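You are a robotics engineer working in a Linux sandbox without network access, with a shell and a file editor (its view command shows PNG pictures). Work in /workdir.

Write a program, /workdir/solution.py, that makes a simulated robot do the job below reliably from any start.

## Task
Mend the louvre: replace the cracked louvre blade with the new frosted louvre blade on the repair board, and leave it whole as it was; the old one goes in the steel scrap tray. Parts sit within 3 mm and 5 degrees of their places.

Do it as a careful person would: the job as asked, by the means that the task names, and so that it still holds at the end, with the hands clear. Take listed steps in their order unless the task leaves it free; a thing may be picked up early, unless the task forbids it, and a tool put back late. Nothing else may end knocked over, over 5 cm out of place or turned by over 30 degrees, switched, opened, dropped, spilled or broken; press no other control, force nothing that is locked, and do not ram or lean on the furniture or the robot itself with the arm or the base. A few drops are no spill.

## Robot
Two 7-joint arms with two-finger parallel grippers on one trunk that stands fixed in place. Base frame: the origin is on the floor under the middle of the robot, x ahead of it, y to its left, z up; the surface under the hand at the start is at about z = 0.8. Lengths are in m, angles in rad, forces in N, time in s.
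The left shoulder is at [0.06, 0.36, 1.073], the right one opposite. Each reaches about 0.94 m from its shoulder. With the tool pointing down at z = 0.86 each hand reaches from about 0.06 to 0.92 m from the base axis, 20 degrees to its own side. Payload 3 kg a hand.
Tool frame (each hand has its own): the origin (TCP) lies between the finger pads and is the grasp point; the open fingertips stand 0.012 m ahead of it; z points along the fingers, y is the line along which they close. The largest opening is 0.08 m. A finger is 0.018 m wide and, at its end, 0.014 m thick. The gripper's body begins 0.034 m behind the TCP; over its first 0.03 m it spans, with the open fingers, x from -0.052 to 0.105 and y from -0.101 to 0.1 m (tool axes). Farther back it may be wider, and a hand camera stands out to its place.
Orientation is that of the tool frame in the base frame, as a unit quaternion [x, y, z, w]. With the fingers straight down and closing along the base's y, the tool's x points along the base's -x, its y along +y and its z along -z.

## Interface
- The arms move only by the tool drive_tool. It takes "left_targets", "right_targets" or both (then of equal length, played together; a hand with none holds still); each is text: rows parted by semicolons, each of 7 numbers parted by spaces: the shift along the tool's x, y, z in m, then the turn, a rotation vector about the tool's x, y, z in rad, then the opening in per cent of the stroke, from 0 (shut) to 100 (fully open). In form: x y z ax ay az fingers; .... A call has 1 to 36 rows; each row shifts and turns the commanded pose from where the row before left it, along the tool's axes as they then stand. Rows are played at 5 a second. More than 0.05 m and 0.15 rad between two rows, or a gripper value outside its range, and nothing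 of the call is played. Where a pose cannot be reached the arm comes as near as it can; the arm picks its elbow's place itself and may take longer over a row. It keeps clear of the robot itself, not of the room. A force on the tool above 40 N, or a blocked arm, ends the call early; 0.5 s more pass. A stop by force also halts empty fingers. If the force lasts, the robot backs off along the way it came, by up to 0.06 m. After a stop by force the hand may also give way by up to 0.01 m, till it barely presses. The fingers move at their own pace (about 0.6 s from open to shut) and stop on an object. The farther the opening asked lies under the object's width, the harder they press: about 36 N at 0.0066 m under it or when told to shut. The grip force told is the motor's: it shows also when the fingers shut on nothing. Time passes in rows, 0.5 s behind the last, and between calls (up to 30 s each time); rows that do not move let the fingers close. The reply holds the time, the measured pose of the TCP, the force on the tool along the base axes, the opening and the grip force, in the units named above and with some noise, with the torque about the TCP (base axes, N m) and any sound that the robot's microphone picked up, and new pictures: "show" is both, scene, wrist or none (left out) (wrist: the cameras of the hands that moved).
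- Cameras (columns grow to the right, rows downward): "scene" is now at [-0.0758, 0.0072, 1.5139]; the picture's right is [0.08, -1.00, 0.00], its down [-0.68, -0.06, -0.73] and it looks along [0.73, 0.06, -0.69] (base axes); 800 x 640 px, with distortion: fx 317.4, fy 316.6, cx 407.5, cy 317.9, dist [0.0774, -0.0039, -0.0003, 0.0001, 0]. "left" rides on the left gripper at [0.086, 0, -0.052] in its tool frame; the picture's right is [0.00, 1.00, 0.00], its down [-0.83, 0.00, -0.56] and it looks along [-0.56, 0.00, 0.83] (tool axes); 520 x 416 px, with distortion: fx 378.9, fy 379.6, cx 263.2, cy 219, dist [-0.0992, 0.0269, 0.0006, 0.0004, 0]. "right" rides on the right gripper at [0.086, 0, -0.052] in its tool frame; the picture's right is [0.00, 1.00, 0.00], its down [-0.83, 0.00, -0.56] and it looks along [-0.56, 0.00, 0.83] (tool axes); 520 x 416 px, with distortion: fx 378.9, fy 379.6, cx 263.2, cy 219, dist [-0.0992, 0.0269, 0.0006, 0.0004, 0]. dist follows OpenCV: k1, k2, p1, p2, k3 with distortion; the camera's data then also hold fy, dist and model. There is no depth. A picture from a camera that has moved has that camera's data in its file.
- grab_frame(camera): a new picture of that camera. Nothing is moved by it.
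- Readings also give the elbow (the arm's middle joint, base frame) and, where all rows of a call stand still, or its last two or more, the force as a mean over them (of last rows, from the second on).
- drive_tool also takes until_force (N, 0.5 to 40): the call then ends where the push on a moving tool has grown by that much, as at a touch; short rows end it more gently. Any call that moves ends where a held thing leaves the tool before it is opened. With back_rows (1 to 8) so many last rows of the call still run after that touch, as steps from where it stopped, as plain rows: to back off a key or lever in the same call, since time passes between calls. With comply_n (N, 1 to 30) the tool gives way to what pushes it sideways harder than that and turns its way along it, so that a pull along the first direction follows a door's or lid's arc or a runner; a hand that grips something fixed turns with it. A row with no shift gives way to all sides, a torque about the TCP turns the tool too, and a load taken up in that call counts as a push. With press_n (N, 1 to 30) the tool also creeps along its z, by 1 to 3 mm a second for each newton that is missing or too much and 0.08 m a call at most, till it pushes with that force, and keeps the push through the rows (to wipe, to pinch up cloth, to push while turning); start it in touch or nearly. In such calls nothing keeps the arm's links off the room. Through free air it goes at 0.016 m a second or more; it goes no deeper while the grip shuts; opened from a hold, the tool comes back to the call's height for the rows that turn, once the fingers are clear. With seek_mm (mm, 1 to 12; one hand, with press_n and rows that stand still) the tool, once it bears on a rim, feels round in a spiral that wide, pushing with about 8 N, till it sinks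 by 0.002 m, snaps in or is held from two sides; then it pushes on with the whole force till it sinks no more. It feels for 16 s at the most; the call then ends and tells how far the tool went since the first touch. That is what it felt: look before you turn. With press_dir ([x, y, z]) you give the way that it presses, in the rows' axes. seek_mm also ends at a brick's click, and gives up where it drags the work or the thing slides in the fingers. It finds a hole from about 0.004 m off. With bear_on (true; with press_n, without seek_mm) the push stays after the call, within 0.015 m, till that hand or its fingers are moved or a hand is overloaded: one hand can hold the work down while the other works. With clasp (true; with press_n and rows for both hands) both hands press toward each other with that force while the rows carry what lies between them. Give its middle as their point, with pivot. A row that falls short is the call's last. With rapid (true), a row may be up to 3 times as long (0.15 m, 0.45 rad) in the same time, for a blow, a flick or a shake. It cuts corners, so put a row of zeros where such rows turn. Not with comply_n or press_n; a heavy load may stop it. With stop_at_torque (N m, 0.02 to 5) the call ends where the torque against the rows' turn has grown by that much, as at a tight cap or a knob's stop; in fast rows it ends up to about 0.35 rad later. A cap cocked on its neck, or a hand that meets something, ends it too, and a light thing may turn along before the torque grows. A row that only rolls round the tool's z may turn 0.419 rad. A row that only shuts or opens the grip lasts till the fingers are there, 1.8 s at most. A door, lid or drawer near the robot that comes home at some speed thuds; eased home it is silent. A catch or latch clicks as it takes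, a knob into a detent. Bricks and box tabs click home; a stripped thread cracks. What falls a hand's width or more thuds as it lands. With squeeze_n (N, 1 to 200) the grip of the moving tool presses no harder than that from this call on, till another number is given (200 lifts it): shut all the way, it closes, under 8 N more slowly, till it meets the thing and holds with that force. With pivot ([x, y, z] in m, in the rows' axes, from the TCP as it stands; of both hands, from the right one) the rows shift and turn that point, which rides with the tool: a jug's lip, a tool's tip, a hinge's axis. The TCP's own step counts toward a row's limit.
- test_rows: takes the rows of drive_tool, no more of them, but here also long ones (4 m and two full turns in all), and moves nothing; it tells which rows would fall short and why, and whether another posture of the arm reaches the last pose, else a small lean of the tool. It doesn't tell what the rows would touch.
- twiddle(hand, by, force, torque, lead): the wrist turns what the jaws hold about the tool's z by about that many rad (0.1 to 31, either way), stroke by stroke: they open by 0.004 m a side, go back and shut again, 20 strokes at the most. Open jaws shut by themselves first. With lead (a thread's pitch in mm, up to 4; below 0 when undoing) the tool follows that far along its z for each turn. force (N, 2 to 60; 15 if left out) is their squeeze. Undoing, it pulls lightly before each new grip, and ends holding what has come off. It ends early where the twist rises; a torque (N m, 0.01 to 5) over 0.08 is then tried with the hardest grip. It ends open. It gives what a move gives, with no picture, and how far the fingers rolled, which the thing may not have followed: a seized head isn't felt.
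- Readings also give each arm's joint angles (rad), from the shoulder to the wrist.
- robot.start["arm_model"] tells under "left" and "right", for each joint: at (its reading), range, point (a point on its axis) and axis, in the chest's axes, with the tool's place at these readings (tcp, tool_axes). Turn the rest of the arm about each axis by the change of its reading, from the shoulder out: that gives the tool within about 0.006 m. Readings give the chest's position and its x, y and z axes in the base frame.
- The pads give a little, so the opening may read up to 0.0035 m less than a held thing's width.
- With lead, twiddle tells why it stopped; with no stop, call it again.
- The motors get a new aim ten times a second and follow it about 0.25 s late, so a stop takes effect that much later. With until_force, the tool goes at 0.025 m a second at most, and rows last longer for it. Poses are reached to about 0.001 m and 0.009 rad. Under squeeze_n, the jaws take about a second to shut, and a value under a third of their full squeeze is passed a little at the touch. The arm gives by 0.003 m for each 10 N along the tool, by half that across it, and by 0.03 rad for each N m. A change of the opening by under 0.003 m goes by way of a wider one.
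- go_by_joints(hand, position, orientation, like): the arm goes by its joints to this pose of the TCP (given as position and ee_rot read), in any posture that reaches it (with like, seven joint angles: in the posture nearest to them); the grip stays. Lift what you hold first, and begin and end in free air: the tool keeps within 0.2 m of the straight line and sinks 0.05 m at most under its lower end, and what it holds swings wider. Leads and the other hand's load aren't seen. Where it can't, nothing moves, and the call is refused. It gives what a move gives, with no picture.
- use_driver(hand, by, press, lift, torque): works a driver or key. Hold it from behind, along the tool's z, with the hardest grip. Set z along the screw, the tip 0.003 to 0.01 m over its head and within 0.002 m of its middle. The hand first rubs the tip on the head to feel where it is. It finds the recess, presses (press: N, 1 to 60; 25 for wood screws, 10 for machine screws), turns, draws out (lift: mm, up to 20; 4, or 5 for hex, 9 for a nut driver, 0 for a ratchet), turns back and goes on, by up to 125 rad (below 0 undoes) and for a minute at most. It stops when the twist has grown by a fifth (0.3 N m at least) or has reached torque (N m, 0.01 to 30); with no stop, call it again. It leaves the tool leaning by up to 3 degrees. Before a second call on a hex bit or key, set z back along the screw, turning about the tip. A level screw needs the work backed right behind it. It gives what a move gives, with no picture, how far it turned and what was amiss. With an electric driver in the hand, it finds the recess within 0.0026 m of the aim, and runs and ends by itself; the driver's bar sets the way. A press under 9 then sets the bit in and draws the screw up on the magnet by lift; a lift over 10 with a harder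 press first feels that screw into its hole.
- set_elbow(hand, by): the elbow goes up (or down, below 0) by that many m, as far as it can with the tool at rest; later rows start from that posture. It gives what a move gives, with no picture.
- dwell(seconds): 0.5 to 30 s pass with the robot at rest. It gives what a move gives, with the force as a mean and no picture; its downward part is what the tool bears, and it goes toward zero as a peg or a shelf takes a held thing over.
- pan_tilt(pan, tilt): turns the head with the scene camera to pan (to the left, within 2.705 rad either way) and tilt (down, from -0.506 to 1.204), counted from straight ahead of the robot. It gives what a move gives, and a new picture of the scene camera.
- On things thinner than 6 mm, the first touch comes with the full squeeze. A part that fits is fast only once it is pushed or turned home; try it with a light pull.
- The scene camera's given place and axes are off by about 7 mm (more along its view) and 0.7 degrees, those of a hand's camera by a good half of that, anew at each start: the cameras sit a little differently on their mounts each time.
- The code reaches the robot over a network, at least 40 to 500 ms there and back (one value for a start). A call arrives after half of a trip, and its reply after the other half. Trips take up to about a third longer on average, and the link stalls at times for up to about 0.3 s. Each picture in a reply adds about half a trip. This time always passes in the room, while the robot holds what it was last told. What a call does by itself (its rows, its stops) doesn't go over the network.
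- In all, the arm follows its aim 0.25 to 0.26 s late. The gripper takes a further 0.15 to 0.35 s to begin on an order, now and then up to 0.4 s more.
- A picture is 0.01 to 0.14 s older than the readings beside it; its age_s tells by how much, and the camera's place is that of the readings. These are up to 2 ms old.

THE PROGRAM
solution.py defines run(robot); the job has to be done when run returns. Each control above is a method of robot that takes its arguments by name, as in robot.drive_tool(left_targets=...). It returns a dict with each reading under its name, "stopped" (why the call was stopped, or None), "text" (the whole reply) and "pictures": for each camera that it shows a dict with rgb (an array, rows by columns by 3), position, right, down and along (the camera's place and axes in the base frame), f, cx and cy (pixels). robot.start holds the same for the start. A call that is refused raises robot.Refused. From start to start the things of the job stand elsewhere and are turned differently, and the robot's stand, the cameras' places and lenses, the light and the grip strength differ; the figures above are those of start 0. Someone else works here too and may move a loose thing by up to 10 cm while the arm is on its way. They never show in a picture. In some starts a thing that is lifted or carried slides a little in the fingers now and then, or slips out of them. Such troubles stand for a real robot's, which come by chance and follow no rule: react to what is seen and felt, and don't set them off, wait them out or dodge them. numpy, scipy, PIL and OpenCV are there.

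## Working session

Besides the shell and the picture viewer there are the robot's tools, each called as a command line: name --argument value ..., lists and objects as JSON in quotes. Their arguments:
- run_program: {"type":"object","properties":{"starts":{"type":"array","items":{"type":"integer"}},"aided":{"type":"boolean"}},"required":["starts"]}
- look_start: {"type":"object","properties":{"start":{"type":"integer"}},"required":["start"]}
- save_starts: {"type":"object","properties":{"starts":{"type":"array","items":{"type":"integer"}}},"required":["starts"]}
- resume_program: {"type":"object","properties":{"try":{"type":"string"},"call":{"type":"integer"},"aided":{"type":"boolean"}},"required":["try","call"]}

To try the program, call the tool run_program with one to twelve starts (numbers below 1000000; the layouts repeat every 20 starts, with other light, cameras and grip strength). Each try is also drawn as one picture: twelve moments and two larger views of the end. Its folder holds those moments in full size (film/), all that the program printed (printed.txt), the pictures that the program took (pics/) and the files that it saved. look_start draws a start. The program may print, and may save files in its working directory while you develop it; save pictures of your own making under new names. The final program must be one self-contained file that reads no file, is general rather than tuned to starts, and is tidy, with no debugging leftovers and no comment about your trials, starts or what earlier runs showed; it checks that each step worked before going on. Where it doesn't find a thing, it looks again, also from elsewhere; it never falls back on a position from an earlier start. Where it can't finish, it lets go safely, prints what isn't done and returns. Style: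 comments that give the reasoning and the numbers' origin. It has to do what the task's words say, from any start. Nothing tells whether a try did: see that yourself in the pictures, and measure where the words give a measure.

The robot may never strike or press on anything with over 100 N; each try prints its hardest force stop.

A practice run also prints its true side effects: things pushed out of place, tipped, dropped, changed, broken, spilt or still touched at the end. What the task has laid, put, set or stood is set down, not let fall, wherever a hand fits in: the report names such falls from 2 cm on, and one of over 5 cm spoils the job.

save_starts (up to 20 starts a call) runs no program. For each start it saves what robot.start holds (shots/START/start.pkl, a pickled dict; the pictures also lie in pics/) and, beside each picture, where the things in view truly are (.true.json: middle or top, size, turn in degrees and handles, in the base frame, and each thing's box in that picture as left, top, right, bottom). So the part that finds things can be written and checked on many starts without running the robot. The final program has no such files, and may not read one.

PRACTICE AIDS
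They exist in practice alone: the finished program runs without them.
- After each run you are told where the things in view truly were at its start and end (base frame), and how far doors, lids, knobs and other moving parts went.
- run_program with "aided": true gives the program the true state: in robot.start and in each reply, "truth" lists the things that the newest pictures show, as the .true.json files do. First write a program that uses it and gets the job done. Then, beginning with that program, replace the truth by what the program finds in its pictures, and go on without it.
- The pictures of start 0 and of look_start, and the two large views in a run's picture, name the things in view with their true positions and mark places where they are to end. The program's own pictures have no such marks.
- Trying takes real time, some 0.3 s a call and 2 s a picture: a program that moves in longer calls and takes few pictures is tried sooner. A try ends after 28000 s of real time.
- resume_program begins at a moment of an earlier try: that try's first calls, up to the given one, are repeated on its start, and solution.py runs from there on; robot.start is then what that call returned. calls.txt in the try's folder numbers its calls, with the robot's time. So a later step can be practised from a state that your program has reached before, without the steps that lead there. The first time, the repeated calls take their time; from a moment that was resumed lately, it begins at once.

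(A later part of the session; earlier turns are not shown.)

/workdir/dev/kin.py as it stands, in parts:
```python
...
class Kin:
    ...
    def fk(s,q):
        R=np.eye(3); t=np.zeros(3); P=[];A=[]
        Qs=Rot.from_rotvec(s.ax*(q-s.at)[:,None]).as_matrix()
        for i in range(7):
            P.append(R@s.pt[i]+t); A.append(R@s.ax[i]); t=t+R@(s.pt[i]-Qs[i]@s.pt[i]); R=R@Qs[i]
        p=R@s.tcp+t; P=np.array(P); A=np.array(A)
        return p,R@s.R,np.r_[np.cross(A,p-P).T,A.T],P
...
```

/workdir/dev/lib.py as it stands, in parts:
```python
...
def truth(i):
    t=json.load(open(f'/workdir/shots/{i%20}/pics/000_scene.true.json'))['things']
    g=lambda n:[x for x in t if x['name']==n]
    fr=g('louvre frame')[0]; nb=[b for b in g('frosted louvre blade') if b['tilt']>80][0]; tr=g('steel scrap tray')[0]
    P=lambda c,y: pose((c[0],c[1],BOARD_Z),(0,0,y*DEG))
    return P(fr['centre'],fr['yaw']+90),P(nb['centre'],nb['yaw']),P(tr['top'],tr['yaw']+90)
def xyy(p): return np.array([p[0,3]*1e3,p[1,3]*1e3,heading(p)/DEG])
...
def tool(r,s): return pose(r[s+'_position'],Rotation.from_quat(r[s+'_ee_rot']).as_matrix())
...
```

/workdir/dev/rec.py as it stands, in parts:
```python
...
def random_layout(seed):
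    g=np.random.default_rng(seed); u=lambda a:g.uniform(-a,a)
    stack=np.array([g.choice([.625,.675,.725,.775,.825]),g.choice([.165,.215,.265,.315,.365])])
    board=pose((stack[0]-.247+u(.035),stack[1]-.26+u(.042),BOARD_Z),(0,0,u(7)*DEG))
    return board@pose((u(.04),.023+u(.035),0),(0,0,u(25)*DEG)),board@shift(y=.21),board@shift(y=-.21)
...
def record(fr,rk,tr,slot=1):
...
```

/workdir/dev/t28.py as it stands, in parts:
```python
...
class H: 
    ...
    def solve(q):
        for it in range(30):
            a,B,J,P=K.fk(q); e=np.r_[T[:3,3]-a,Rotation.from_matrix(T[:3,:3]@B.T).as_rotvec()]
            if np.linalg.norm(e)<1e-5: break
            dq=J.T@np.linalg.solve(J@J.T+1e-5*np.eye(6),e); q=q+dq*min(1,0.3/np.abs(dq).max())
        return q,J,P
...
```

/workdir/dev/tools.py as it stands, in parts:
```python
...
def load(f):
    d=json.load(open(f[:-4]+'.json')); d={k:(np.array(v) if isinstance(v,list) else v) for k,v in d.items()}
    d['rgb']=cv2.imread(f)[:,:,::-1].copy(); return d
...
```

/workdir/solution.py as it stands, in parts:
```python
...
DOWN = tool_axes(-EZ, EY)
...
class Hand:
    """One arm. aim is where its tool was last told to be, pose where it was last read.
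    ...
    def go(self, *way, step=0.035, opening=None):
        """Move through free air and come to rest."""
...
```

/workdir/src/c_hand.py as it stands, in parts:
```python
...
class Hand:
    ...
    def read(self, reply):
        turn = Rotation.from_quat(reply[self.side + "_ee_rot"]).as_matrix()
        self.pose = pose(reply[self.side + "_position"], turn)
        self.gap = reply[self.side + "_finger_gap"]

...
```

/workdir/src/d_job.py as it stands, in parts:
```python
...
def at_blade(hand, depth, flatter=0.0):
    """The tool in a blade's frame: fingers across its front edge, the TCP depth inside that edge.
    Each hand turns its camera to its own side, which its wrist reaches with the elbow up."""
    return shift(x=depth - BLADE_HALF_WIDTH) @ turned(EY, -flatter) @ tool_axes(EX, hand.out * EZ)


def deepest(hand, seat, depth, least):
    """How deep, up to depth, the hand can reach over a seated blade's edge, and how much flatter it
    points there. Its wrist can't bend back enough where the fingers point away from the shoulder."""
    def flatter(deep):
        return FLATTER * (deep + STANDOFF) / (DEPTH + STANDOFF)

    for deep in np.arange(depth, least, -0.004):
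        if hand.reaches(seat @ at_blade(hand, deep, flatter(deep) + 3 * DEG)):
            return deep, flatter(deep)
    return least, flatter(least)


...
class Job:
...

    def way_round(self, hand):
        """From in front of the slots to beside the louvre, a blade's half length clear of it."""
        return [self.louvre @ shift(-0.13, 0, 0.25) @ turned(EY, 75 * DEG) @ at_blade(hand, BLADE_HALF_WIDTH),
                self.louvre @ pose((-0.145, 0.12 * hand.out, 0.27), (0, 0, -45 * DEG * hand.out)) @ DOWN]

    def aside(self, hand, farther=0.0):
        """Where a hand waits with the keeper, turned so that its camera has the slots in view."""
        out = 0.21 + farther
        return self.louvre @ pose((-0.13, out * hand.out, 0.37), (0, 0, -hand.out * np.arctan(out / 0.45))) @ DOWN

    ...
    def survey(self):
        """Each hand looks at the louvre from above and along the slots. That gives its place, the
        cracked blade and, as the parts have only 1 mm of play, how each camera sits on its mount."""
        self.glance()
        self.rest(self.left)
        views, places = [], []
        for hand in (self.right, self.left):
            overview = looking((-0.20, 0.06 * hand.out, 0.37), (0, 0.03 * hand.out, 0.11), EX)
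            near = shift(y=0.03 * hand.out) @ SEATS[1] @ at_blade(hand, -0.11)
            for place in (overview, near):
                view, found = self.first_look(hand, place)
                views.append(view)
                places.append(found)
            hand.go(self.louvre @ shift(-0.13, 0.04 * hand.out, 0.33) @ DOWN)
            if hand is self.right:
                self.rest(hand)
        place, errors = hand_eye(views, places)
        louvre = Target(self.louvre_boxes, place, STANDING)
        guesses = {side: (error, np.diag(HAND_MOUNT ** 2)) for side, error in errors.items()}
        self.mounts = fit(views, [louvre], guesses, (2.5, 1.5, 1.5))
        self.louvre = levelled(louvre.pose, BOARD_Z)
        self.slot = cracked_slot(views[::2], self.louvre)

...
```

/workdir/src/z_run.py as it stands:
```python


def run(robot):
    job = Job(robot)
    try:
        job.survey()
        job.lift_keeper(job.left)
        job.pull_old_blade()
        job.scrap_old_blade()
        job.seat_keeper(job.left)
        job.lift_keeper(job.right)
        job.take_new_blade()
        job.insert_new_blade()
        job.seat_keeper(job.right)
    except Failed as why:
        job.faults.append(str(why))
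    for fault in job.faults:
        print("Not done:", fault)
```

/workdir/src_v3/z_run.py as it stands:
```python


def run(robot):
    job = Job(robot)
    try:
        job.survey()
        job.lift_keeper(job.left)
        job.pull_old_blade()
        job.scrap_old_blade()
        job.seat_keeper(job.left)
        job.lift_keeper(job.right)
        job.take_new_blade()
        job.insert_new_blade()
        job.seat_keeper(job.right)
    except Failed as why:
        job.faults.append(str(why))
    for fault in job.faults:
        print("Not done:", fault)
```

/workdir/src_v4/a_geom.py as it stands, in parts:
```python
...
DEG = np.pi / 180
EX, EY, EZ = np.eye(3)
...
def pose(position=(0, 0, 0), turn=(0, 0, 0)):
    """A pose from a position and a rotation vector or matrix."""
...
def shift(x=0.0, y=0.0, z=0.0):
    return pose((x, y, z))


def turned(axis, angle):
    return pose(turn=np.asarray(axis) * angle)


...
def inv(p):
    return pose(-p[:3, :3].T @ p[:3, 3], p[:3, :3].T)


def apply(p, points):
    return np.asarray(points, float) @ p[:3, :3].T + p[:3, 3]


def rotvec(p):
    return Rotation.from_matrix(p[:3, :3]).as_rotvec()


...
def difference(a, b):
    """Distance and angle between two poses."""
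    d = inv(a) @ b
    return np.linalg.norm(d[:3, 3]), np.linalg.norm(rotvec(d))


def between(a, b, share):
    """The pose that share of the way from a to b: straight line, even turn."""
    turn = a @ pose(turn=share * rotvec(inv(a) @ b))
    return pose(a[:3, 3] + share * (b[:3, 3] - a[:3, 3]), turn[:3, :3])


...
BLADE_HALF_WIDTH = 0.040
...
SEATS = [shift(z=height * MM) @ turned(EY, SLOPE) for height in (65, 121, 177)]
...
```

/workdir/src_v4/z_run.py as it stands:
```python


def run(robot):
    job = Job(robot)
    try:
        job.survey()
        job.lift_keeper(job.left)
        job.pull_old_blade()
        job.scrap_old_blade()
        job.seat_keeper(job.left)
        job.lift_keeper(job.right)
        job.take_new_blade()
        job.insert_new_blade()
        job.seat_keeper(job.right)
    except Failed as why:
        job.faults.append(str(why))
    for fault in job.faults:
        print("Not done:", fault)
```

```bash
cd /workdir/dev; cat > t30.py <<'E'
from lib import *
import kin,re
D=[]
for d in sorted(glob.glob('/workdir/runs/01[4-7]_*')):
    try: log,_=pickle.load(open(d+'/log.pkl','rb'))
    except Exception: continue
    st={}; R=[]
    for r in log: st={**st,**r}; R.append(st)
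    for l in open(d+'/dbg.txt'):
        m=re.match(r'#(\d+) t\S+ (\S+) ([lr]) rows (\d+)',l)
        if not m or 'stopped' in l: continue
        n=int(m[1]); s={'l':'left','r':'right'}[m[3]]; a,b=tool(R[n-1],s),tool(R[n],s); di,an=difference(a,b)
        if di<0.1 and an<0.3: continue
        if abs(max(np.ceil(di/0.035),np.ceil(an/0.13))+1-int(m[4]))>0.5: continue
        if not any(k in m[2] for k in('rest','first_look','survey','seat_keeper','take_new','lift_keeper')): continue
        D.append((log[0],s,m[2],np.array(R[n-1][s+'_joint angles']),np.array(R[n][s+'_joint angles']),a,b,int(m[4])-1))
pickle.dump([(dict(arm_model=x[0]['arm_model'],**{'chest position':x[0]['chest position']}),)+x[1:] for x in D],open('moves.pkl','wb')); print(len(D))
def emu(K,q,a,b,n,null):
    q=q.copy(); off=inv(pose(K.fk(q)[0],K.fk(q)[1]))@a
    for k in range(n):
        T=between(a,b,(k+1)/n)@inv(off)
        for it in range(4):
            p,B,J,P=K.fk(q); e=np.r_[T[:3,3]-p,Rotation.from_matrix(T[:3,:3]@B.T).as_rotvec()]
            Ji=J.T@np.linalg.inv(J@J.T+1e-5*np.eye(6)); q=q+Ji@e+((np.eye(7)-Ji@J)@null(K,q) if it<2 else 0)
    return q
for x in D[:40]:
    K=kin.Kin(x[0],x[1]); q=emu(K,x[3],x[5],x[6],x[7],lambda K,q:0*q)
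    print(x[1][0],x[2][:22].ljust(22),x[3],'->',x[4],'emu-real',q-x[4])
E
OMP_NUM_THREADS=1 python3 t30.py
```

```text
452
l survey:815/rest:715    [ 0.1  -0.11  0.1   1.88  0.01  1.37  0.2 ] -> [ 0.04 -0.7  -0.01  2.38 -0.01  1.46  0.03] emu-real [-0. -0.  0.  0. -0. -0.  0.]
r survey:821/first_look: [ 0.11 -0.27  0.1   2.01  0.03  1.4   0.2 ] -> [ 0.43 -0.89  0.53  2.59  0.45  1.25  0.83] emu-real [-0.  0.  0. -0. -0.  0.  0.]
r survey:821/first_look: [ 0.43 -0.89  0.53  2.59  0.45  1.26  0.83] -> [ 0.45 -0.78  1.11  2.78 -0.39  0.82  0.28] emu-real [-0.  0. -0. -0. -0.  0.  0.]
r survey:824             [ 0.45 -0.78  1.11  2.78 -0.39  0.82  0.28] -> [ 0.37 -0.81  0.62  2.47  0.45  1.4   0.91] emu-real [-0.01 -0.01  0.01  0.    0.01  0.01 -0.01]
r survey:826/rest:715    [ 0.37 -0.81  0.62  2.47  0.45  1.4   0.91] -> [ 0.13 -0.7  -0.12  2.38 -0.07  1.46  0.05] emu-real [ 0.02 -0.   -0.01  0.   -0.01 -0.    0.01]
l survey:821/first_look: [ 0.04 -0.69 -0.01  2.38 -0.01  1.46  0.03] -> [ 0.39 -0.88  0.51  2.6   0.47  1.27  0.47] emu-real [-0.01 -0.    0.   -0.    0.01  0.   -0.  ]
l survey:821/first_look: [ 0.39 -0.88  0.51  2.6   0.47  1.27  0.47] -> [ 1.31 -0.61  0.12  2.94 -1.22  0.91  0.55] emu-real [-0.78 -0.4   0.94  0.1   1.03 -0.5  -0.67]
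l survey:824             [ 1.31 -0.61  0.12  2.94 -1.22  0.91  0.55] -> [ 1.25 -0.7  -0.12  2.54 -0.09  1.31  1.03] emu-real [ 0.01  0.   -0.   -0.    0.    0.    0.  ]
l lift_keeper:851        [ 1.25 -0.7  -0.12  2.54 -0.09  1.31  1.03] -> [ 1.28 -0.31 -0.13  2.26 -0.04  1.19  1.02] emu-real [ 0.01 -0.   -0.01  0.   -0.   -0.    0.  ]
r scrap_old_blade:953/re [ 0.29 -1.04  0.04  2.81  0.12  1.35  0.26] -> [ 0.18 -0.71 -0.14  2.38 -0.09  1.46  0.08] emu-real [-0.01 -0.    0.01  0.    0.   -0.   -0.  ]
r seat_keeper:875        [ 0.18 -0.71 -0.14  2.38 -0.09  1.46  0.08] -> [ 0.69 -1.26 -0.29  2.85 -0.04  1.34 -0.9 ] emu-real [-0. -0. -0. -0.  0. -0. -0.]
r seat_keeper:891/rest:7 [ 0.69 -1.26 -0.29  2.85 -0.04  1.34 -0.9 ] -> [ 0.15 -0.71 -0.13  2.39 -0.08  1.45  0.07] emu-real [ 0.01  0.   -0.01 -0.   -0.01  0.    0.01]
l seat_keeper:892/rest:7 [ 1.23 -0.24 -0.14  2.23 -0.04  1.14  0.95] -> [ 0.85 -0.86 -0.56  2.34 -0.41  1.58  0.46] emu-real [-0.01  0.    0.   -0.    0.01 -0.   -0.01]
r lift_keeper:851        [ 0.15 -0.71 -0.13  2.39 -0.08  1.45  0.07] -> [ 0.39 -0.75  0.52  2.53  0.36  1.3   0.85] emu-real [-0.01 -0.    0.01 -0.    0.01  0.   -0.01]
l take_new_blade:1010    [ 0.85 -0.86 -0.56  2.34 -0.41  1.58  0.46] -> [ 0.84 -1.15 -0.52  2.87 -0.15  1.29  0.65] emu-real [ 0.01 -0.   -0.01 -0.   -0.01  0.    0.01]
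l seat_keeper:875        [-0.7  -0.82  0.52  2.35  0.37  1.55 -0.34] -> [ 0.05 -0.94  0.48  2.64  0.7   1.33 -1.39] emu-real [-0.01 -0.    0.01 -0.    0.    0.   -0.  ]
l seat_keeper:891/rest:7 [ 0.05 -0.94  0.48  2.64  0.7   1.33 -1.39] -> [-0.68 -0.83  0.5   2.37  0.36  1.54 -0.33] emu-real [-0.01 -0.01  0.01  0.    0.01  0.   -0.  ]
r seat_keeper:892/rest:7 [ 0.34 -0.68  0.48  2.54  0.3   1.23  0.77] -> [ 0.12 -0.71 -0.13  2.39 -0.08  1.46  0.03] emu-real [ 0.01 -0.   -0.    0.   -0.   -0.    0.  ]
l survey:815/rest:715    [-0.   -0.42 -0.03  2.18 -0.01  1.38 -0.03] -> [-0.11 -0.63 -0.21  2.32 -0.12  1.44 -0.26] emu-real [-0. -0. -0. -0. -0. -0.  0.]
r survey:821/first_look: [ 0.42 -0.01  0.11  1.77  0.    1.38  0.53] -> [0.58 0.08 0.27 1.84 0.   1.09 0.95] emu-real [ 0.01  0.   -0.01  0.   -0.    0.   -0.  ]
r survey:821/first_look: [0.58 0.08 0.27 1.85 0.   1.09 0.95] -> [ 0.78  0.21  0.31  2.09 -1.32  0.98  0.53] emu-real [ 0.   -0.   -0.01  0.   -0.   -0.01  0.  ]
r survey:824             [ 0.78  0.21  0.31  2.09 -1.32  0.98  0.53] -> [ 0.62  0.14  0.3   1.72 -0.05  1.29  1.06] emu-real [ 0.   -0.   -0.01  0.    0.    0.   -0.  ]
r survey:826/rest:715    [ 0.62  0.14  0.3   1.72 -0.05  1.29  1.06] -> [ 0.44 -0.61 -0.04  2.33 -0.03  1.43  0.41] emu-real [-0.02 -0.    0.01  0.    0.01 -0.   -0.01]
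l survey:821/first_look: [-0.11 -0.63 -0.21  2.32 -0.12  1.44 -0.26] -> [ 0.16 -0.44  0.15  2.38  0.19  1.13  0.1 ] emu-real [ 0. -0.  0. -0.  0.  0.  0.]
l survey:821/first_look: [ 0.16 -0.45  0.15  2.38  0.19  1.13  0.1 ] -> [ 0.41 -0.38 -0.05  2.72 -2.26  0.25  0.82] emu-real [-1.24 -0.43  1.2   0.23  1.56 -0.85 -1.15]
l survey:824             [ 0.41 -0.38 -0.05  2.72 -2.26  0.25  0.82] -> [ 0.53 -0.42 -0.11  2.33 -0.05  1.23  0.32] emu-real [-0.03  0.    0.02  0.    0.01 -0.   -0.01]
l lift_keeper:851        [ 0.53 -0.42 -0.11  2.33 -0.05  1.23  0.32] -> [ 0.59 -0.17 -0.02  2.11 -0.01  1.2   0.44] emu-real [ 0.01  0.   -0.01 -0.   -0.   -0.    0.  ]
r scrap_old_blade:953/re [ 0.61 -0.29 -0.05  2.3   0.07  1.08  0.55] -> [ 0.55 -0.59 -0.12  2.31 -0.07  1.44  0.46] emu-real [-0.02  0.    0.01 -0.    0.01 -0.   -0.01]
r seat_keeper:875        [ 0.55 -0.59 -0.12  2.3  -0.07  1.44  0.46] -> [ 0.95 -0.2  -0.49  2.16  0.2   1.02 -1.14] emu-real [ 0.01  0.   -0.01 -0.   -0.    0.    0.  ]
r seat_keeper:891/rest:7 [ 0.95 -0.2  -0.49  2.16  0.2   1.02 -1.14] -> [ 0.55 -0.59 -0.13  2.31 -0.07  1.44  0.46] emu-real [ 0.01 -0.   -0.01  0.   -0.01 -0.    0.01]
l seat_keeper:892/rest:7 [ 0.55 -0.04 -0.01  2.03  0.    1.16  0.41] -> [ 0.21 -0.69 -0.44  2.3  -0.28  1.48 -0.12] emu-real [-0.  0.  0. -0. -0. -0. -0.]
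r lift_keeper:851        [ 0.55 -0.59 -0.13  2.31 -0.07  1.44  0.46] -> [ 0.68  0.21  0.14  1.66 -0.02  1.28  0.95] emu-real [ 0.03 -0.   -0.03  0.    0.01 -0.   -0.01]
l take_new_blade:1010    [ 0.21 -0.69 -0.44  2.3  -0.28  1.48 -0.12] -> [ 0.38 -0.39 -0.54  2.38  0.08  1.28 -0.16] emu-real [ 0.02 -0.01 -0.02 -0.   -0.01 -0.    0.01]
l insert_new_blade:1063/ [ 0.55 -0.5  -0.31  2.53 -0.16  1.09 -0.57] -> [ 0.14 -0.68 -0.4   2.32 -0.24  1.46 -0.15] emu-real [ 0. -0. -0.  0. -0. -0.  0.]
l seat_keeper:875        [ 0.14 -0.68 -0.4   2.32 -0.24  1.46 -0.15] -> [ 0.84 -0.34 -0.68  2.21  0.1   1.15 -1.45] emu-real [ 0.01 -0.01 -0.01  0.   -0.01 -0.    0.01]
l seat_keeper:891/rest:7 [ 0.84 -0.34 -0.68  2.21  0.1   1.15 -1.45] -> [ 0.14 -0.67 -0.4   2.31 -0.24  1.46 -0.15] emu-real [ 0.01 -0.   -0.01  0.   -0.   -0.    0.  ]
r seat_keeper:892/rest:7 [ 0.66  0.28  0.12  1.61 -0.03  1.26  0.9 ] -> [ 0.5  -0.62 -0.08  2.33 -0.05  1.42  0.45] emu-real [-0. -0.  0.  0.  0.  0. -0.]
l survey:815/rest:715    [ 0.2   0.11  0.08  1.55 -0.01  1.49  0.28] -> [ 0.14 -0.68  0.    2.37  0.    1.45  0.14] emu-real [ 0. -0. -0.  0. -0.  0.  0.]
r survey:821/first_look: [ 0.15 -0.42  0.13  2.11  0.06  1.45  0.26] -> [ 0.32 -0.56  0.2   2.47  0.23  1.16  0.11] emu-real [ 0. -0.  0. -0.  0. -0. -0.]
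r survey:821/first_look: [ 0.32 -0.56  0.2   2.47  0.23  1.16  0.11] -> [ 0.45 -0.57  0.16  2.88 -2.08  0.2   0.75] emu-real [-0.67 -0.26  0.76  0.24  1.51 -0.61 -1.17]
```

```bash
cd /workdir/dev; cat > emu.py <<'E'
# follow the recorded tool paths with the least-motion rule the arms use; report joint margins
from rec import *
import kin, functools, os
STARTS=[pickle.load(open(f'/workdir/shots/{i}/start.pkl','rb')) for i in range(20)]
for s in STARTS: s.pop('pictures')
def skew(a): return np.array([[0,-a[2],a[1]],[a[2],0,-a[0]],[-a[1],a[0],0]])
class Fast(kin.Kin):
    def __init__(s,*a): super().__init__(*a); s.S=np.array([skew(x) for x in s.ax]); s.S2=s.S@s.S
    def fk(s,q):
        d=(q-s.at)[:,None,None]; Q=np.eye(3)+np.sin(d)*s.S+(1-np.cos(d))*s.S2
        R=np.eye(3); t=np.zeros(3); P=np.empty((7,3)); A=np.empty((7,3))
        for i in range(7):
            P[i]=R@s.pt[i]+t; A[i]=R@s.ax[i]; R=R@Q[i]; t=P[i]-R@s.pt[i]
        p=R@s.tcp+t; D=p-P
        J=np.array([A[:,1]*D[:,2]-A[:,2]*D[:,1],A[:,2]*D[:,0]-A[:,0]*D[:,2],A[:,0]*D[:,1]-A[:,1]*D[:,0],*A.T])
        return p,R@s.R,J,P
def step(K,q,T):
    for it in range(8):
        p,B,J,P=K.fk(q); M=T[:3,:3]@B.T; e=np.r_[T[:3,3]-p,M[2,1]/2-M[1,2]/2,M[0,2]/2-M[2,0]/2,M[1,0]/2-M[0,1]/2]
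        if e@e<4e-6 and it: break
        dq=J.T@np.linalg.solve(J@J.T+1e-5*np.eye(6),e); q=q+dq*min(1,0.3/np.abs(dq).max())
    return q,P
def path(a,b):
    di,an=difference(a,b); n=int(max(1,np.ceil(di/0.035),np.ceil(an/0.13)))
    Rs=a[:3,:3]@Rotation.from_rotvec(np.outer(np.arange(1,n+1)/n,rotvec(inv(a)@b))).as_matrix()
    return [pose(a[:3,3]+(k+1)/n*(b[:3,3]-a[:3,3]),Rs[k]) for k in range(n)]
def shoulder_distance(fr):
    w=apply(fr,(-0.283,0,0))[:2]; return min(np.linalg.norm(w-(0.06,y)) for y in(0.36,-0.36))
def layouts(n,least=0.24):
    out=[(i,truth(i)) for i in range(20)]; seed=20
    while len(out)<n:
        L=random_layout(seed)
        if shoulder_distance(L[0])>least: out.append((seed,L))
        seed+=1
    return out
_place=lib.Job.place_at_rack
CACHE=pickle.load(open('rackcache.pkl','rb')) if os.path.exists('rackcache.pkl') and not os.environ.get('NOCACHE') else {}
def cached(s,r):
    k=tuple(np.round(xyy(s.louvre),1))
    if k not in CACHE: CACHE[k]=_place(s,r)
    return CACHE[k]
lib.Job.place_at_rack=cached
def follow(seed,L):
    st=STARTS[seed%20]; K={s:Fast(st,s) for s in('left','right')}; Q={s:K[s].at.copy() for s in K}
    A={s:pose(*K[s].fk(Q[s])[:2]) for s in K}; P={s:K[s].fk(Q[s])[3] for s in K}; rows=[]
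    for m in record(*L):
        s=m['side']
        if s not in [r['side'] for r in rows[:1]+rows[-1:]] and m['at'].startswith('survey') and A[s][2,3]>5: pass
        for T in path(A[s],m['pose']):
            Q[s],P[s]=step(K[s],Q[s],T); A[s]=T
            rows.append(dict(m,pose=T,q=dict(Q),P=dict(P),margin=np.minimum(Q[s]-K[s].lim[:,0],K[s].lim[:,1]-Q[s])))
    return K,rows
if __name__=='__main__':
    import collections
    bad=collections.defaultdict(list); N=int(sys.argv[1]); nb=0
    for seed,L in layouts(N):
        K,rows=follow(seed,L); seen=set()
        if not rows[-1]['at'].startswith('seat_keeper'): print('ends early',seed,xyy(L[0]),rows[-1]['at'])
        worst={}
        for r in rows:
            if r['side'] in seen and worst[r['side']][0]!=r['at']: continue
            if r['margin'].min()<0.0:
                seen.add(r['side']); j=r['margin'].argmin()
                if r['side'] not in worst or r['margin'][j]<worst[r['side']][2]: worst[r['side']]=(r['at'],j+1,r['margin'][j])
        for s,(at,j,m) in worst.items(): bad[(s,at,int(j))].append('%d%s %.2f'%(seed,np.round(xyy(L[0])).astype(int),m))
        nb+=bool(worst)
    for k,v in sorted(bad.items()): print(k,len(v),'; '.join(v[:6]))
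    print(nb,'of',N); pickle.dump(CACHE,open('rackcache.pkl','wb'))
E
time OMP_NUM_THREADS=1 python3 emu.py 100
```

```text
('left', 'insert_new_blade:1079', 6) 2 39[589  17 -20] -0.09; 109[510  27 -20] -0.02
('left', 'insert_new_blade:1091', 6) 3 72[562  91  -2] -0.03; 95[500   4 -19] -0.02; 106[483  71  -9] -0.06
('left', 'insert_new_blade:1100', 6) 4 9[437 -24 -17] -0.03; 12[500  39 -13] -0.17; 67[511  24 -12] -0.11; 88[505 -32 -14] -0.06
('left', 'survey:848/first_look:866', 4) 15 2[422  75   3] -0.04; 18[363 -17 -16] -0.05; 40[512 143  -7] -0.13; 42[339 140  16] -0.04; 56[397 100   8] -0.04; 57[367  83  -6] -0.23
('left', 'survey:848/first_look:866', 6) 8 0[575 140  -7] -0.01; 17[568 191 -17] -0.08; 50[527  90 -15] -0.08; 52[594 112 -12] -0.17; 59[526 -27 -26] -0.10; 66[588 116 -18] -0.21
('left', 'take_new_blade:1060', 4) 1 10[339  -6  -9] -0.09
('right', 'pull_old_blade:925', 6) 4 14[490  32  25] -0.06; 22[502 -23  20] -0.08; 61[489  27  28] -0.02; 102[500 -48  17] -0.04
('right', 'pull_old_blade:927/approach:792', 6) 1 83[484 -28  17] -0.01
('right', 'pull_old_blade:929', 6) 2 38[445  15  19] -0.06; 43[453  19  17] -0.07
('right', 'scrap_old_blade:961', 6) 1 105[454  24  19] -1.07
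('right', 'scrap_old_blade:966', 4) 1 4[381 -36 -18] -0.03
('right', 'survey:848/first_look:866', 4) 8 1[476 -50  18] -0.08; 3[391 -26   6] -0.03; 24[426 -11  19] -0.08; 37[374  38  27] -0.05; 53[508 -78  22] -0.08; 54[396 -61   9] -0.19
('right', 'survey:848/first_look:866', 6) 4 32[600 -50  21] -0.19; 64[508  61  22] -0.03; 73[543 -27  25] -0.04; 75[537  11  24] -0.19
54 of 100
real	1m54.574s
user	1m53.842s
sys	0m0.648s
```

```bash
cd /workdir; python3 - <<'E'
p='src/d_job.py'; s=open(p).read()
old=s[s.index('    def way_round(self'):s.index('    def aside(self')]
new='''    def way_round(self, hand):
        """From in front of the slots to beside the louvre, a blade's half length clear of it."""
        return [self.louvre @ facing(hand, (-0.165, 0.12, 0.22), 45 * DEG, 42 * DEG),
                self.louvre @ facing(hand, (-0.145, 0.12, 0.27), 45 * DEG, 90 * DEG)]

'''
s=s.replace(old,new)
s=s.replace('''def deepest(''','''def facing(hand, position, outward, down):
    """The tool in the louvre's frame (y to the hand's own side), turned outward and pointing down."""
    return (pose(np.multiply(position, (1, hand.out, 1)), outward * hand.out * EZ) @ turned(EY, down)
            @ at_blade(hand, BLADE_HALF_WIDTH))


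def deepest(''')
s=s.replace('''near = shift(y=0.03 * hand.out) @ SEATS[1] @ at_blade(hand, -0.11)''','''near = facing(hand, (-0.15, 0, 0.23), 30 * DEG, 45 * DEG)''')
open(p,'w').write(s)
E
cd dev; time OMP_NUM_THREADS=1 python3 emu.py 100
```

```text
('left', 'insert_new_blade:1085', 4) 4 40[512 143  -7] -0.11; 62[514 131  -2] -0.03; 82[539 134  -7] -0.03; 108[366  67  -3] -0.07
('left', 'insert_new_blade:1085', 5) 1 96[597  95 -21] -0.03
('left', 'insert_new_blade:1085', 6) 4 0[575 140  -7] -0.12; 17[568 191 -17] -0.23; 68[539  57 -17] -0.15; 109[510  27 -20] -0.13
('left', 'insert_new_blade:1097', 6) 3 12[500  39 -13] -0.01; 95[500   4 -19] -0.06; 106[483  71  -9] -0.05
('left', 'insert_new_blade:1106', 5) 1 66[588 116 -18] -0.07
('left', 'insert_new_blade:1106', 6) 3 9[437 -24 -17] -0.04; 67[511  24 -12] -0.11; 88[505 -32 -14] -0.04
('left', 'insert_new_blade:1112', 4) 1 42[339 140  16] -0.02
('left', 'take_new_blade:1066', 4) 7 2[422  75   3] -0.01; 10[339  -6  -9] -0.10; 56[397 100   8] -0.08; 57[367  83  -6] -0.04; 69[375  81   6] -0.13; 81[353  63   0] -0.19
('right', 'pull_old_blade:931', 4) 5 1[476 -50  18] -0.04; 24[426 -11  19] -0.02; 37[374  38  27] -0.00; 54[396 -61   9] -0.08; 112[371 -43  10] -0.05
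('right', 'pull_old_blade:931', 6) 8 14[490  32  25] -0.15; 22[502 -23  20] -0.19; 53[508 -78  22] -0.17; 61[489  27  28] -0.16; 73[543 -27  25] -0.24; 83[484 -28  17] -0.03
('right', 'pull_old_blade:935', 6) 2 38[445  15  19] -0.07; 43[453  19  17] -0.07
('right', 'scrap_old_blade:967', 4) 1 113[399 -67   1] -0.00
('right', 'scrap_old_blade:972', 2) 1 9[437 -24 -17] -0.06
('right', 'scrap_old_blade:972', 4) 1 4[381 -36 -18] -0.03
('right', 'seat_keeper:908', 2) 3 44[479 -58 -10] -0.02; 77[368  49  13] -0.02; 108[366  67  -3] -0.10
43 of 100
real	0m28.104s
user	0m27.555s
sys	0m0.516s
```

```bash
cd /workdir/dev; cat > t31.py <<'E'
from emu import *
seed=int(sys.argv[1]); side=sys.argv[2]; key=sys.argv[3].split(',')
L=truth(seed) if seed<20 else random_layout(seed)
K,rows=follow(seed,L); last=None
for n,r in enumerate(rows):
    if r['side']==side and any(k in r['at'] for k in key) and (n%2==0 or n+1==len(rows) or rows[n+1]['at']!=r['at']): print(r['at'][:24],(r['pose'][:3,3]*1e3).round(),r['q'][side],'elbow',r['P'][side][3],'wrist',r['P'][side][4],round(r['margin'].min(),2))
E
OMP_NUM_THREADS=1 python3 t31.py 14 right pull_old
```

```text
pull_old_blade:931 [ 401. -309. 1188.] [ 0.09 -0.69  0.05  2.4   0.03  1.42 -0.  ] elbow [-0.08 -0.37  1.37] wrist [ 0.31 -0.32  1.39] 0.63
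pull_old_blade:931 [ 403. -271. 1164.] [ 0.17 -0.66  0.06  2.45  0.04  1.35 -0.15] elbow [-0.07 -0.38  1.37] wrist [ 0.32 -0.29  1.37] 0.59
pull_old_blade:931 [ 405. -233. 1140.] [ 0.26 -0.61  0.08  2.47  0.05  1.28 -0.3 ] elbow [-0.05 -0.38  1.38] wrist [ 0.32 -0.26  1.35] 0.56
pull_old_blade:931 [ 407. -195. 1116.] [ 0.34 -0.54  0.09  2.49  0.05  1.2  -0.46] elbow [-0.03 -0.38  1.39] wrist [ 0.32 -0.23  1.32] 0.55
pull_old_blade:931 [ 408. -157. 1091.] [ 0.41 -0.46  0.11  2.49  0.05  1.12 -0.61] elbow [-0.01 -0.38  1.39] wrist [ 0.33 -0.2   1.3 ] 0.55
pull_old_blade:931 [ 407. -139. 1072.] [ 0.43 -0.46  0.16  2.55 -0.03  0.97 -0.63] elbow [-0.01 -0.38  1.39] wrist [ 0.31 -0.18  1.27] 0.48
pull_old_blade:931 [ 402. -142. 1058.] [ 0.37 -0.54  0.29  2.69 -0.22  0.78 -0.45] elbow [-0.04 -0.37  1.38] wrist [ 0.27 -0.18  1.24] 0.35
pull_old_blade:931 [ 396. -144. 1044.] [ 0.25 -0.61  0.46  2.8  -0.44  0.62 -0.21] elbow [-0.06 -0.35  1.37] wrist [ 0.24 -0.18  1.2 ] 0.23
pull_old_blade:931 [ 391. -146. 1029.] [ 0.07 -0.69  0.71  2.88 -0.67  0.49  0.08] elbow [-0.1  -0.32  1.36] wrist [ 0.22 -0.18  1.17] 0.15
pull_old_blade:931 [ 398. -105. 1018.] [-0.08 -0.65  0.84  2.86 -0.87  0.24  0.14] elbow [-0.08 -0.29  1.36] wrist [ 0.24 -0.17  1.16] 0.18
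pull_old_blade:931 [ 405.  -64. 1006.] [-0.42 -0.73  1.1   2.78 -1.09 -0.11  0.28] elbow [-0.08 -0.22  1.33] wrist [ 0.27 -0.16  1.15] 0.25
pull_old_blade:931 [412. -23. 994.] [-0.74 -1.04  1.35  2.71 -0.98 -0.58  0.25] elbow [-0.08 -0.12  1.25] wrist [ 0.29 -0.15  1.13] -0.0
pull_old_blade:931 [416.  -3. 988.] [-0.82 -1.12  1.43  2.68 -0.87 -0.73  0.16] elbow [-0.07 -0.1   1.22] wrist [ 0.31 -0.15  1.12] -0.15
pull_old_blade:933/appro [427.   3. 979.] [-0.88 -1.13  1.48  2.65 -0.83 -0.75  0.15] elbow [-0.06 -0.09  1.22] wrist [ 0.32 -0.15  1.11] -0.17
pull_old_blade:935 [439.   8. 970.] [-0.89 -1.43  1.63  2.69 -0.38 -0.87  0.12] elbow [-0.07 -0.06  1.11] wrist [ 0.31 -0.15  1.06] -0.29
pull_old_blade:935 [445.  11. 965.] [-0.88 -1.57  1.7   2.69 -0.17 -0.88  0.14] elbow [-0.08 -0.06  1.06] wrist [ 0.3  -0.15  1.03] -0.31
pull_old_blade:937 [458.  17. 955.] [-0.93 -1.59  1.73  2.64 -0.15 -0.88  0.15] elbow [-0.06 -0.06  1.05] wrist [ 0.32 -0.15  1.02] -0.3
pull_old_blade:937 [471.  23. 945.] [-0.97 -1.61  1.74  2.59 -0.13 -0.88  0.15] elbow [-0.05 -0.05  1.05] wrist [ 0.33 -0.14  1.01] -0.3
pull_old_blade:942 [464.  20. 950.] [-0.98 -1.47  1.68  2.6  -0.33 -0.87  0.13] elbow [-0.05 -0.05  1.1 ] wrist [ 0.33 -0.14  1.04] -0.3
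pull_old_blade:942 [449.  13. 962.] [-0.98 -1.16  1.56  2.58 -0.77 -0.76  0.14] elbow [-0.03 -0.07  1.2 ] wrist [ 0.34 -0.13  1.09] -0.19
pull_old_blade:948 [401. -10. 999.] [-0.75 -1.09  1.36  2.72 -0.92 -0.7   0.17] elbow [-0.08 -0.12  1.23] wrist [ 0.29 -0.16  1.13] -0.13
```

```bash
cd /workdir; cat src/[a-c]_*.py > solution.py; cat >> solution.py <<'E'
def run(robot):
    np.set_printoptions(suppress=True,precision=3,linewidth=200)
    H={s:Hand(robot,s) for s in('left','right')}
    def show(tag,r,s): print(tag,s,r['clock'],r[s+'_position'],r[s+'_ee_rot'],r[s+'_joint angles'],r[s+'_elbow'],r['stopped'],[l for l in r['text'].split('\n') if not l.startswith(('left_','right_','clock','chest','head'))])
    for s,h in H.items():
        h.go(pose((0.40,0.05+0.36*h.out,1.2))@DOWN); show('rest',robot.dwell(seconds=0.5),s)
        for by in(-0.02,-0.03,0.1,-0.06,0.1):
            show('elbow %.2f'%by,robot.set_elbow(hand=s,by=by),s)
        for like in([0.6,-0.9,-0.8,2.3,-0.5,1.6,0],[-0.6,-0.9,0.8,2.3,0.5,1.6,0],[0.9,-1.0,-1.0,2.3,-0.7,1.6,0]):
            try:
                r=robot.go_by_joints(hand=s,position=[0.40,0.05+0.36*h.out,1.2],orientation=[0,1,0,0],like=like); show('joints',r,s)
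            except robot.Refused as e: print('refused',e)
        h.read(r); h.aim=pose((0.40,0.05+0.36*h.out,1.2))@DOWN; h.go(shift(z=-0.05)@h.aim); print(h.pose[:3,3])
E
```

```text
(no output)
```

run_program --starts '[8]' --aided true

```text
start 8: the program ran to its end; ended at 40 s after 22 calls; force stops 0; side effects: none; picture: runs/019_start8/film.png
truly, at the start (base frame, m): louvre frame middle [0.535, -0.001, 0.933], turned -85.0 degrees; frosted louvre blade middle [0.535, -0.001, 0.874], turned -85.0 degrees; frosted louvre blade middle [0.536, 0.195, 0.857], turned -4.0 degrees; frosted louvre blade middle [0.535, -0.001, 0.986], turned -85.0 degrees; red keeper bar middle [0.519, -0.065, 0.956], turned -85.0 degrees; cracked louvre blade middle [0.535, -0.001, 0.93], turned -85.0 degrees; steel scrap tray top [0.505, -0.224, 0.813], turned -94.0 degrees; top square of the stack middle [0.775, 0.266, 0.973], turned -89.0 degrees; stacked glass square middle [0.777, 0.265, 0.968], turned -90.0 degrees; stacked glass square middle [0.774, 0.267, 0.963], turned -90.0 degrees; stacked glass square middle [0.774, 0.266, 0.958], turned -90.0 degrees; stacked glass square middle [0.774, 0.264, 0.953], turned -89.0 degrees; stacked glass square middle [0.774, 0.265, 0.948], turned -89.0 degrees; stacked glass square middle [0.774, 0.266, 0.943], turned -89.0 degrees; stacked glass square middle [0.772, 0.265, 0.938], turned -89.0 degrees; stacked glass square middle [0.773, 0.266, 0.933], turned -89.0 degrees
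truly, at the end (base frame, m): louvre frame middle [0.535, -0.001, 0.933], turned -85.0 degrees; frosted louvre blade middle [0.535, -0.001, 0.874], turned -85.0 degrees; frosted louvre blade middle [0.536, 0.195, 0.857], turned -4.0 degrees; frosted louvre blade middle [0.535, -0.001, 0.986], turned -85.0 degrees; red keeper bar middle [0.519, -0.065, 0.956], turned -85.0 degrees; cracked louvre blade middle [0.535, -0.001, 0.93], turned -85.0 degrees; steel scrap tray top [0.505, -0.224, 0.813], turned -94.0 degrees; first square of the single glass strip middle [0.402, -0.397, 0.802], turned -91.0 degrees; steel scrap tray middle [0.505, -0.224, 0.826], turned -94.0 degrees; second square of the single glass strip middle [0.511, -0.399, 0.802], turned -91.0 degrees; third square of the single glass strip middle [0.62, -0.401, 0.802], turned -91.0 degrees; single glass square middle [0.408, -0.567, 0.802], turned -83.0 degrees; top square of the stack middle [0.775, 0.266, 0.973], turned -89.0 degrees; stacked glass square middle [0.774, 0.267, 0.963], turned -90.0 degrees; stacked glass square middle [0.777, 0.265, 0.968], turned -90.0 degrees; stacked glass square middle [0.774, 0.266, 0.958], turned -90.0 degrees
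 [-0.0772, 0.3598, 1.3714] None ['left hand out of reach, approached as far as the arm can: row 1']
elbow -0.06 left 10.0 [0.3995, 0.4104, 1.201] [0.0, 1.0, 0.0, 0.0] [0.867, -0.953, -0.649, 2.332, -0.518, 1.642, 0.414] [-0.0415, 0.5607, 1.3093] None []
elbow 0.10 left 11.6 [0.3995, 0.4103, 1.2011] [0.0, 1.0, 0.0, 0.0] [0.211, -0.714, -0.258, 2.365, -0.168, 1.475, 0.03] [-0.0786, 0.4091, 1.3644] None ['left hand out of reach, approached as far as the arm can: row 1']
joints left 13.1 [0.4001, 0.4101, 1.2002] [0.0, 1.0, 0.0, 0.0] [0.614, -0.826, -0.522, 2.351, -0.375, 1.546, 0.253] [-0.067, 0.4966, 1.341] None []
joints left 15.9 [0.3999, 0.4102, 1.2003] [0.003, 1.0, 0.001, 0.001] [-0.679, -0.75, 0.379, 2.363, 0.253, 1.494, -0.421] [-0.0452, 0.2333, 1.3533] None []
joints left 19.1 [0.4001, 0.4094, 1.2001] [0.0, 1.0, 0.0, 0.001] [0.78, -0.904, -0.609, 2.342, -0.468, 1.6, 0.356] [-0.0509, 0.5385, 1.324] None []
[0.399 0.41  1.151]
rest right 23.1 [0.3998, -0.3101, 1.1981] [0.0, 1.0, 0.0, 0.0] [0.127, -0.684, 0.014, 2.377, 0.009, 1.449, 0.138] [-0.0732, -0.3759, 1.3711] None []
elbow -0.02 right 24.6 [0.3999, -0.3095, 1.1982] [0.0, 1.0, 0.0, 0.0] [-0.428, -0.763, 0.407, 2.367, 0.278, 1.497, -0.147] [-0.0729, -0.261, 1.3524] None []
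elbow -0.03 right 25.9 [0.3999, -0.3095, 1.198] [0.0, 1.0, 0.0, 0.0] [-0.728, -0.878, 0.586, 2.351, 0.44, 1.578, -0.323] [-0.0578, -0.1943, 1.3268] None []
elbow 0.10 right 27.3 [0.3999, -0.3102, 1.1978] [0.0, 1.0, 0.0, 0.0] [-0.26, -0.721, 0.291, 2.372, 0.192, 1.471, -0.056] [-0.0773, -0.2971, 1.3621] None ['right hand out of reach, approached as far as the arm can: row 1']
elbow -0.06 right 29.0 [0.3998, -0.309, 1.1982] [0.0, 1.0, 0.0, 0.0] [-0.908, -0.979, 0.67, 2.335, 0.545, 1.655, -0.442] [-0.0374, -0.1508, 1.3019] None []
elbow 0.10 right 30.8 [0.3996, -0.31, 1.1981] [0.0, 1.0, 0.0, 0.0] [-0.075, -0.696, 0.161, 2.375, 0.103, 1.456, 0.038] [-0.0807, -0.3367, 1.3676] None ['right hand out of reach, approached as far as the arm can: row 1']
joints right 32.8 [0.4001, -0.31, 1.2003] [0.002, 1.0, -0.001, 0.001] [0.681, -0.75, -0.377, 2.363, -0.257, 1.494, 0.421] [-0.0463, -0.4831, 1.3556] None []
joints right 35.7 [0.4002, -0.3103, 1.2001] [-0.002, 1.0, -0.001, 0.002] [-0.602, -0.82, 0.513, 2.354, 0.367, 1.539, -0.248] [-0.0642, -0.2242, 1.3392] None []
joints right 38.9 [0.4001, -0.31, 1.1998] [0.0, 1.0, -0.001, -0.001] [0.883, -0.813, -0.508, 2.353, -0.361, 1.539, 0.531] [-0.0249, -0.5252, 1.3412] None []
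[ 0.4   -0.309  1.15 ]
```

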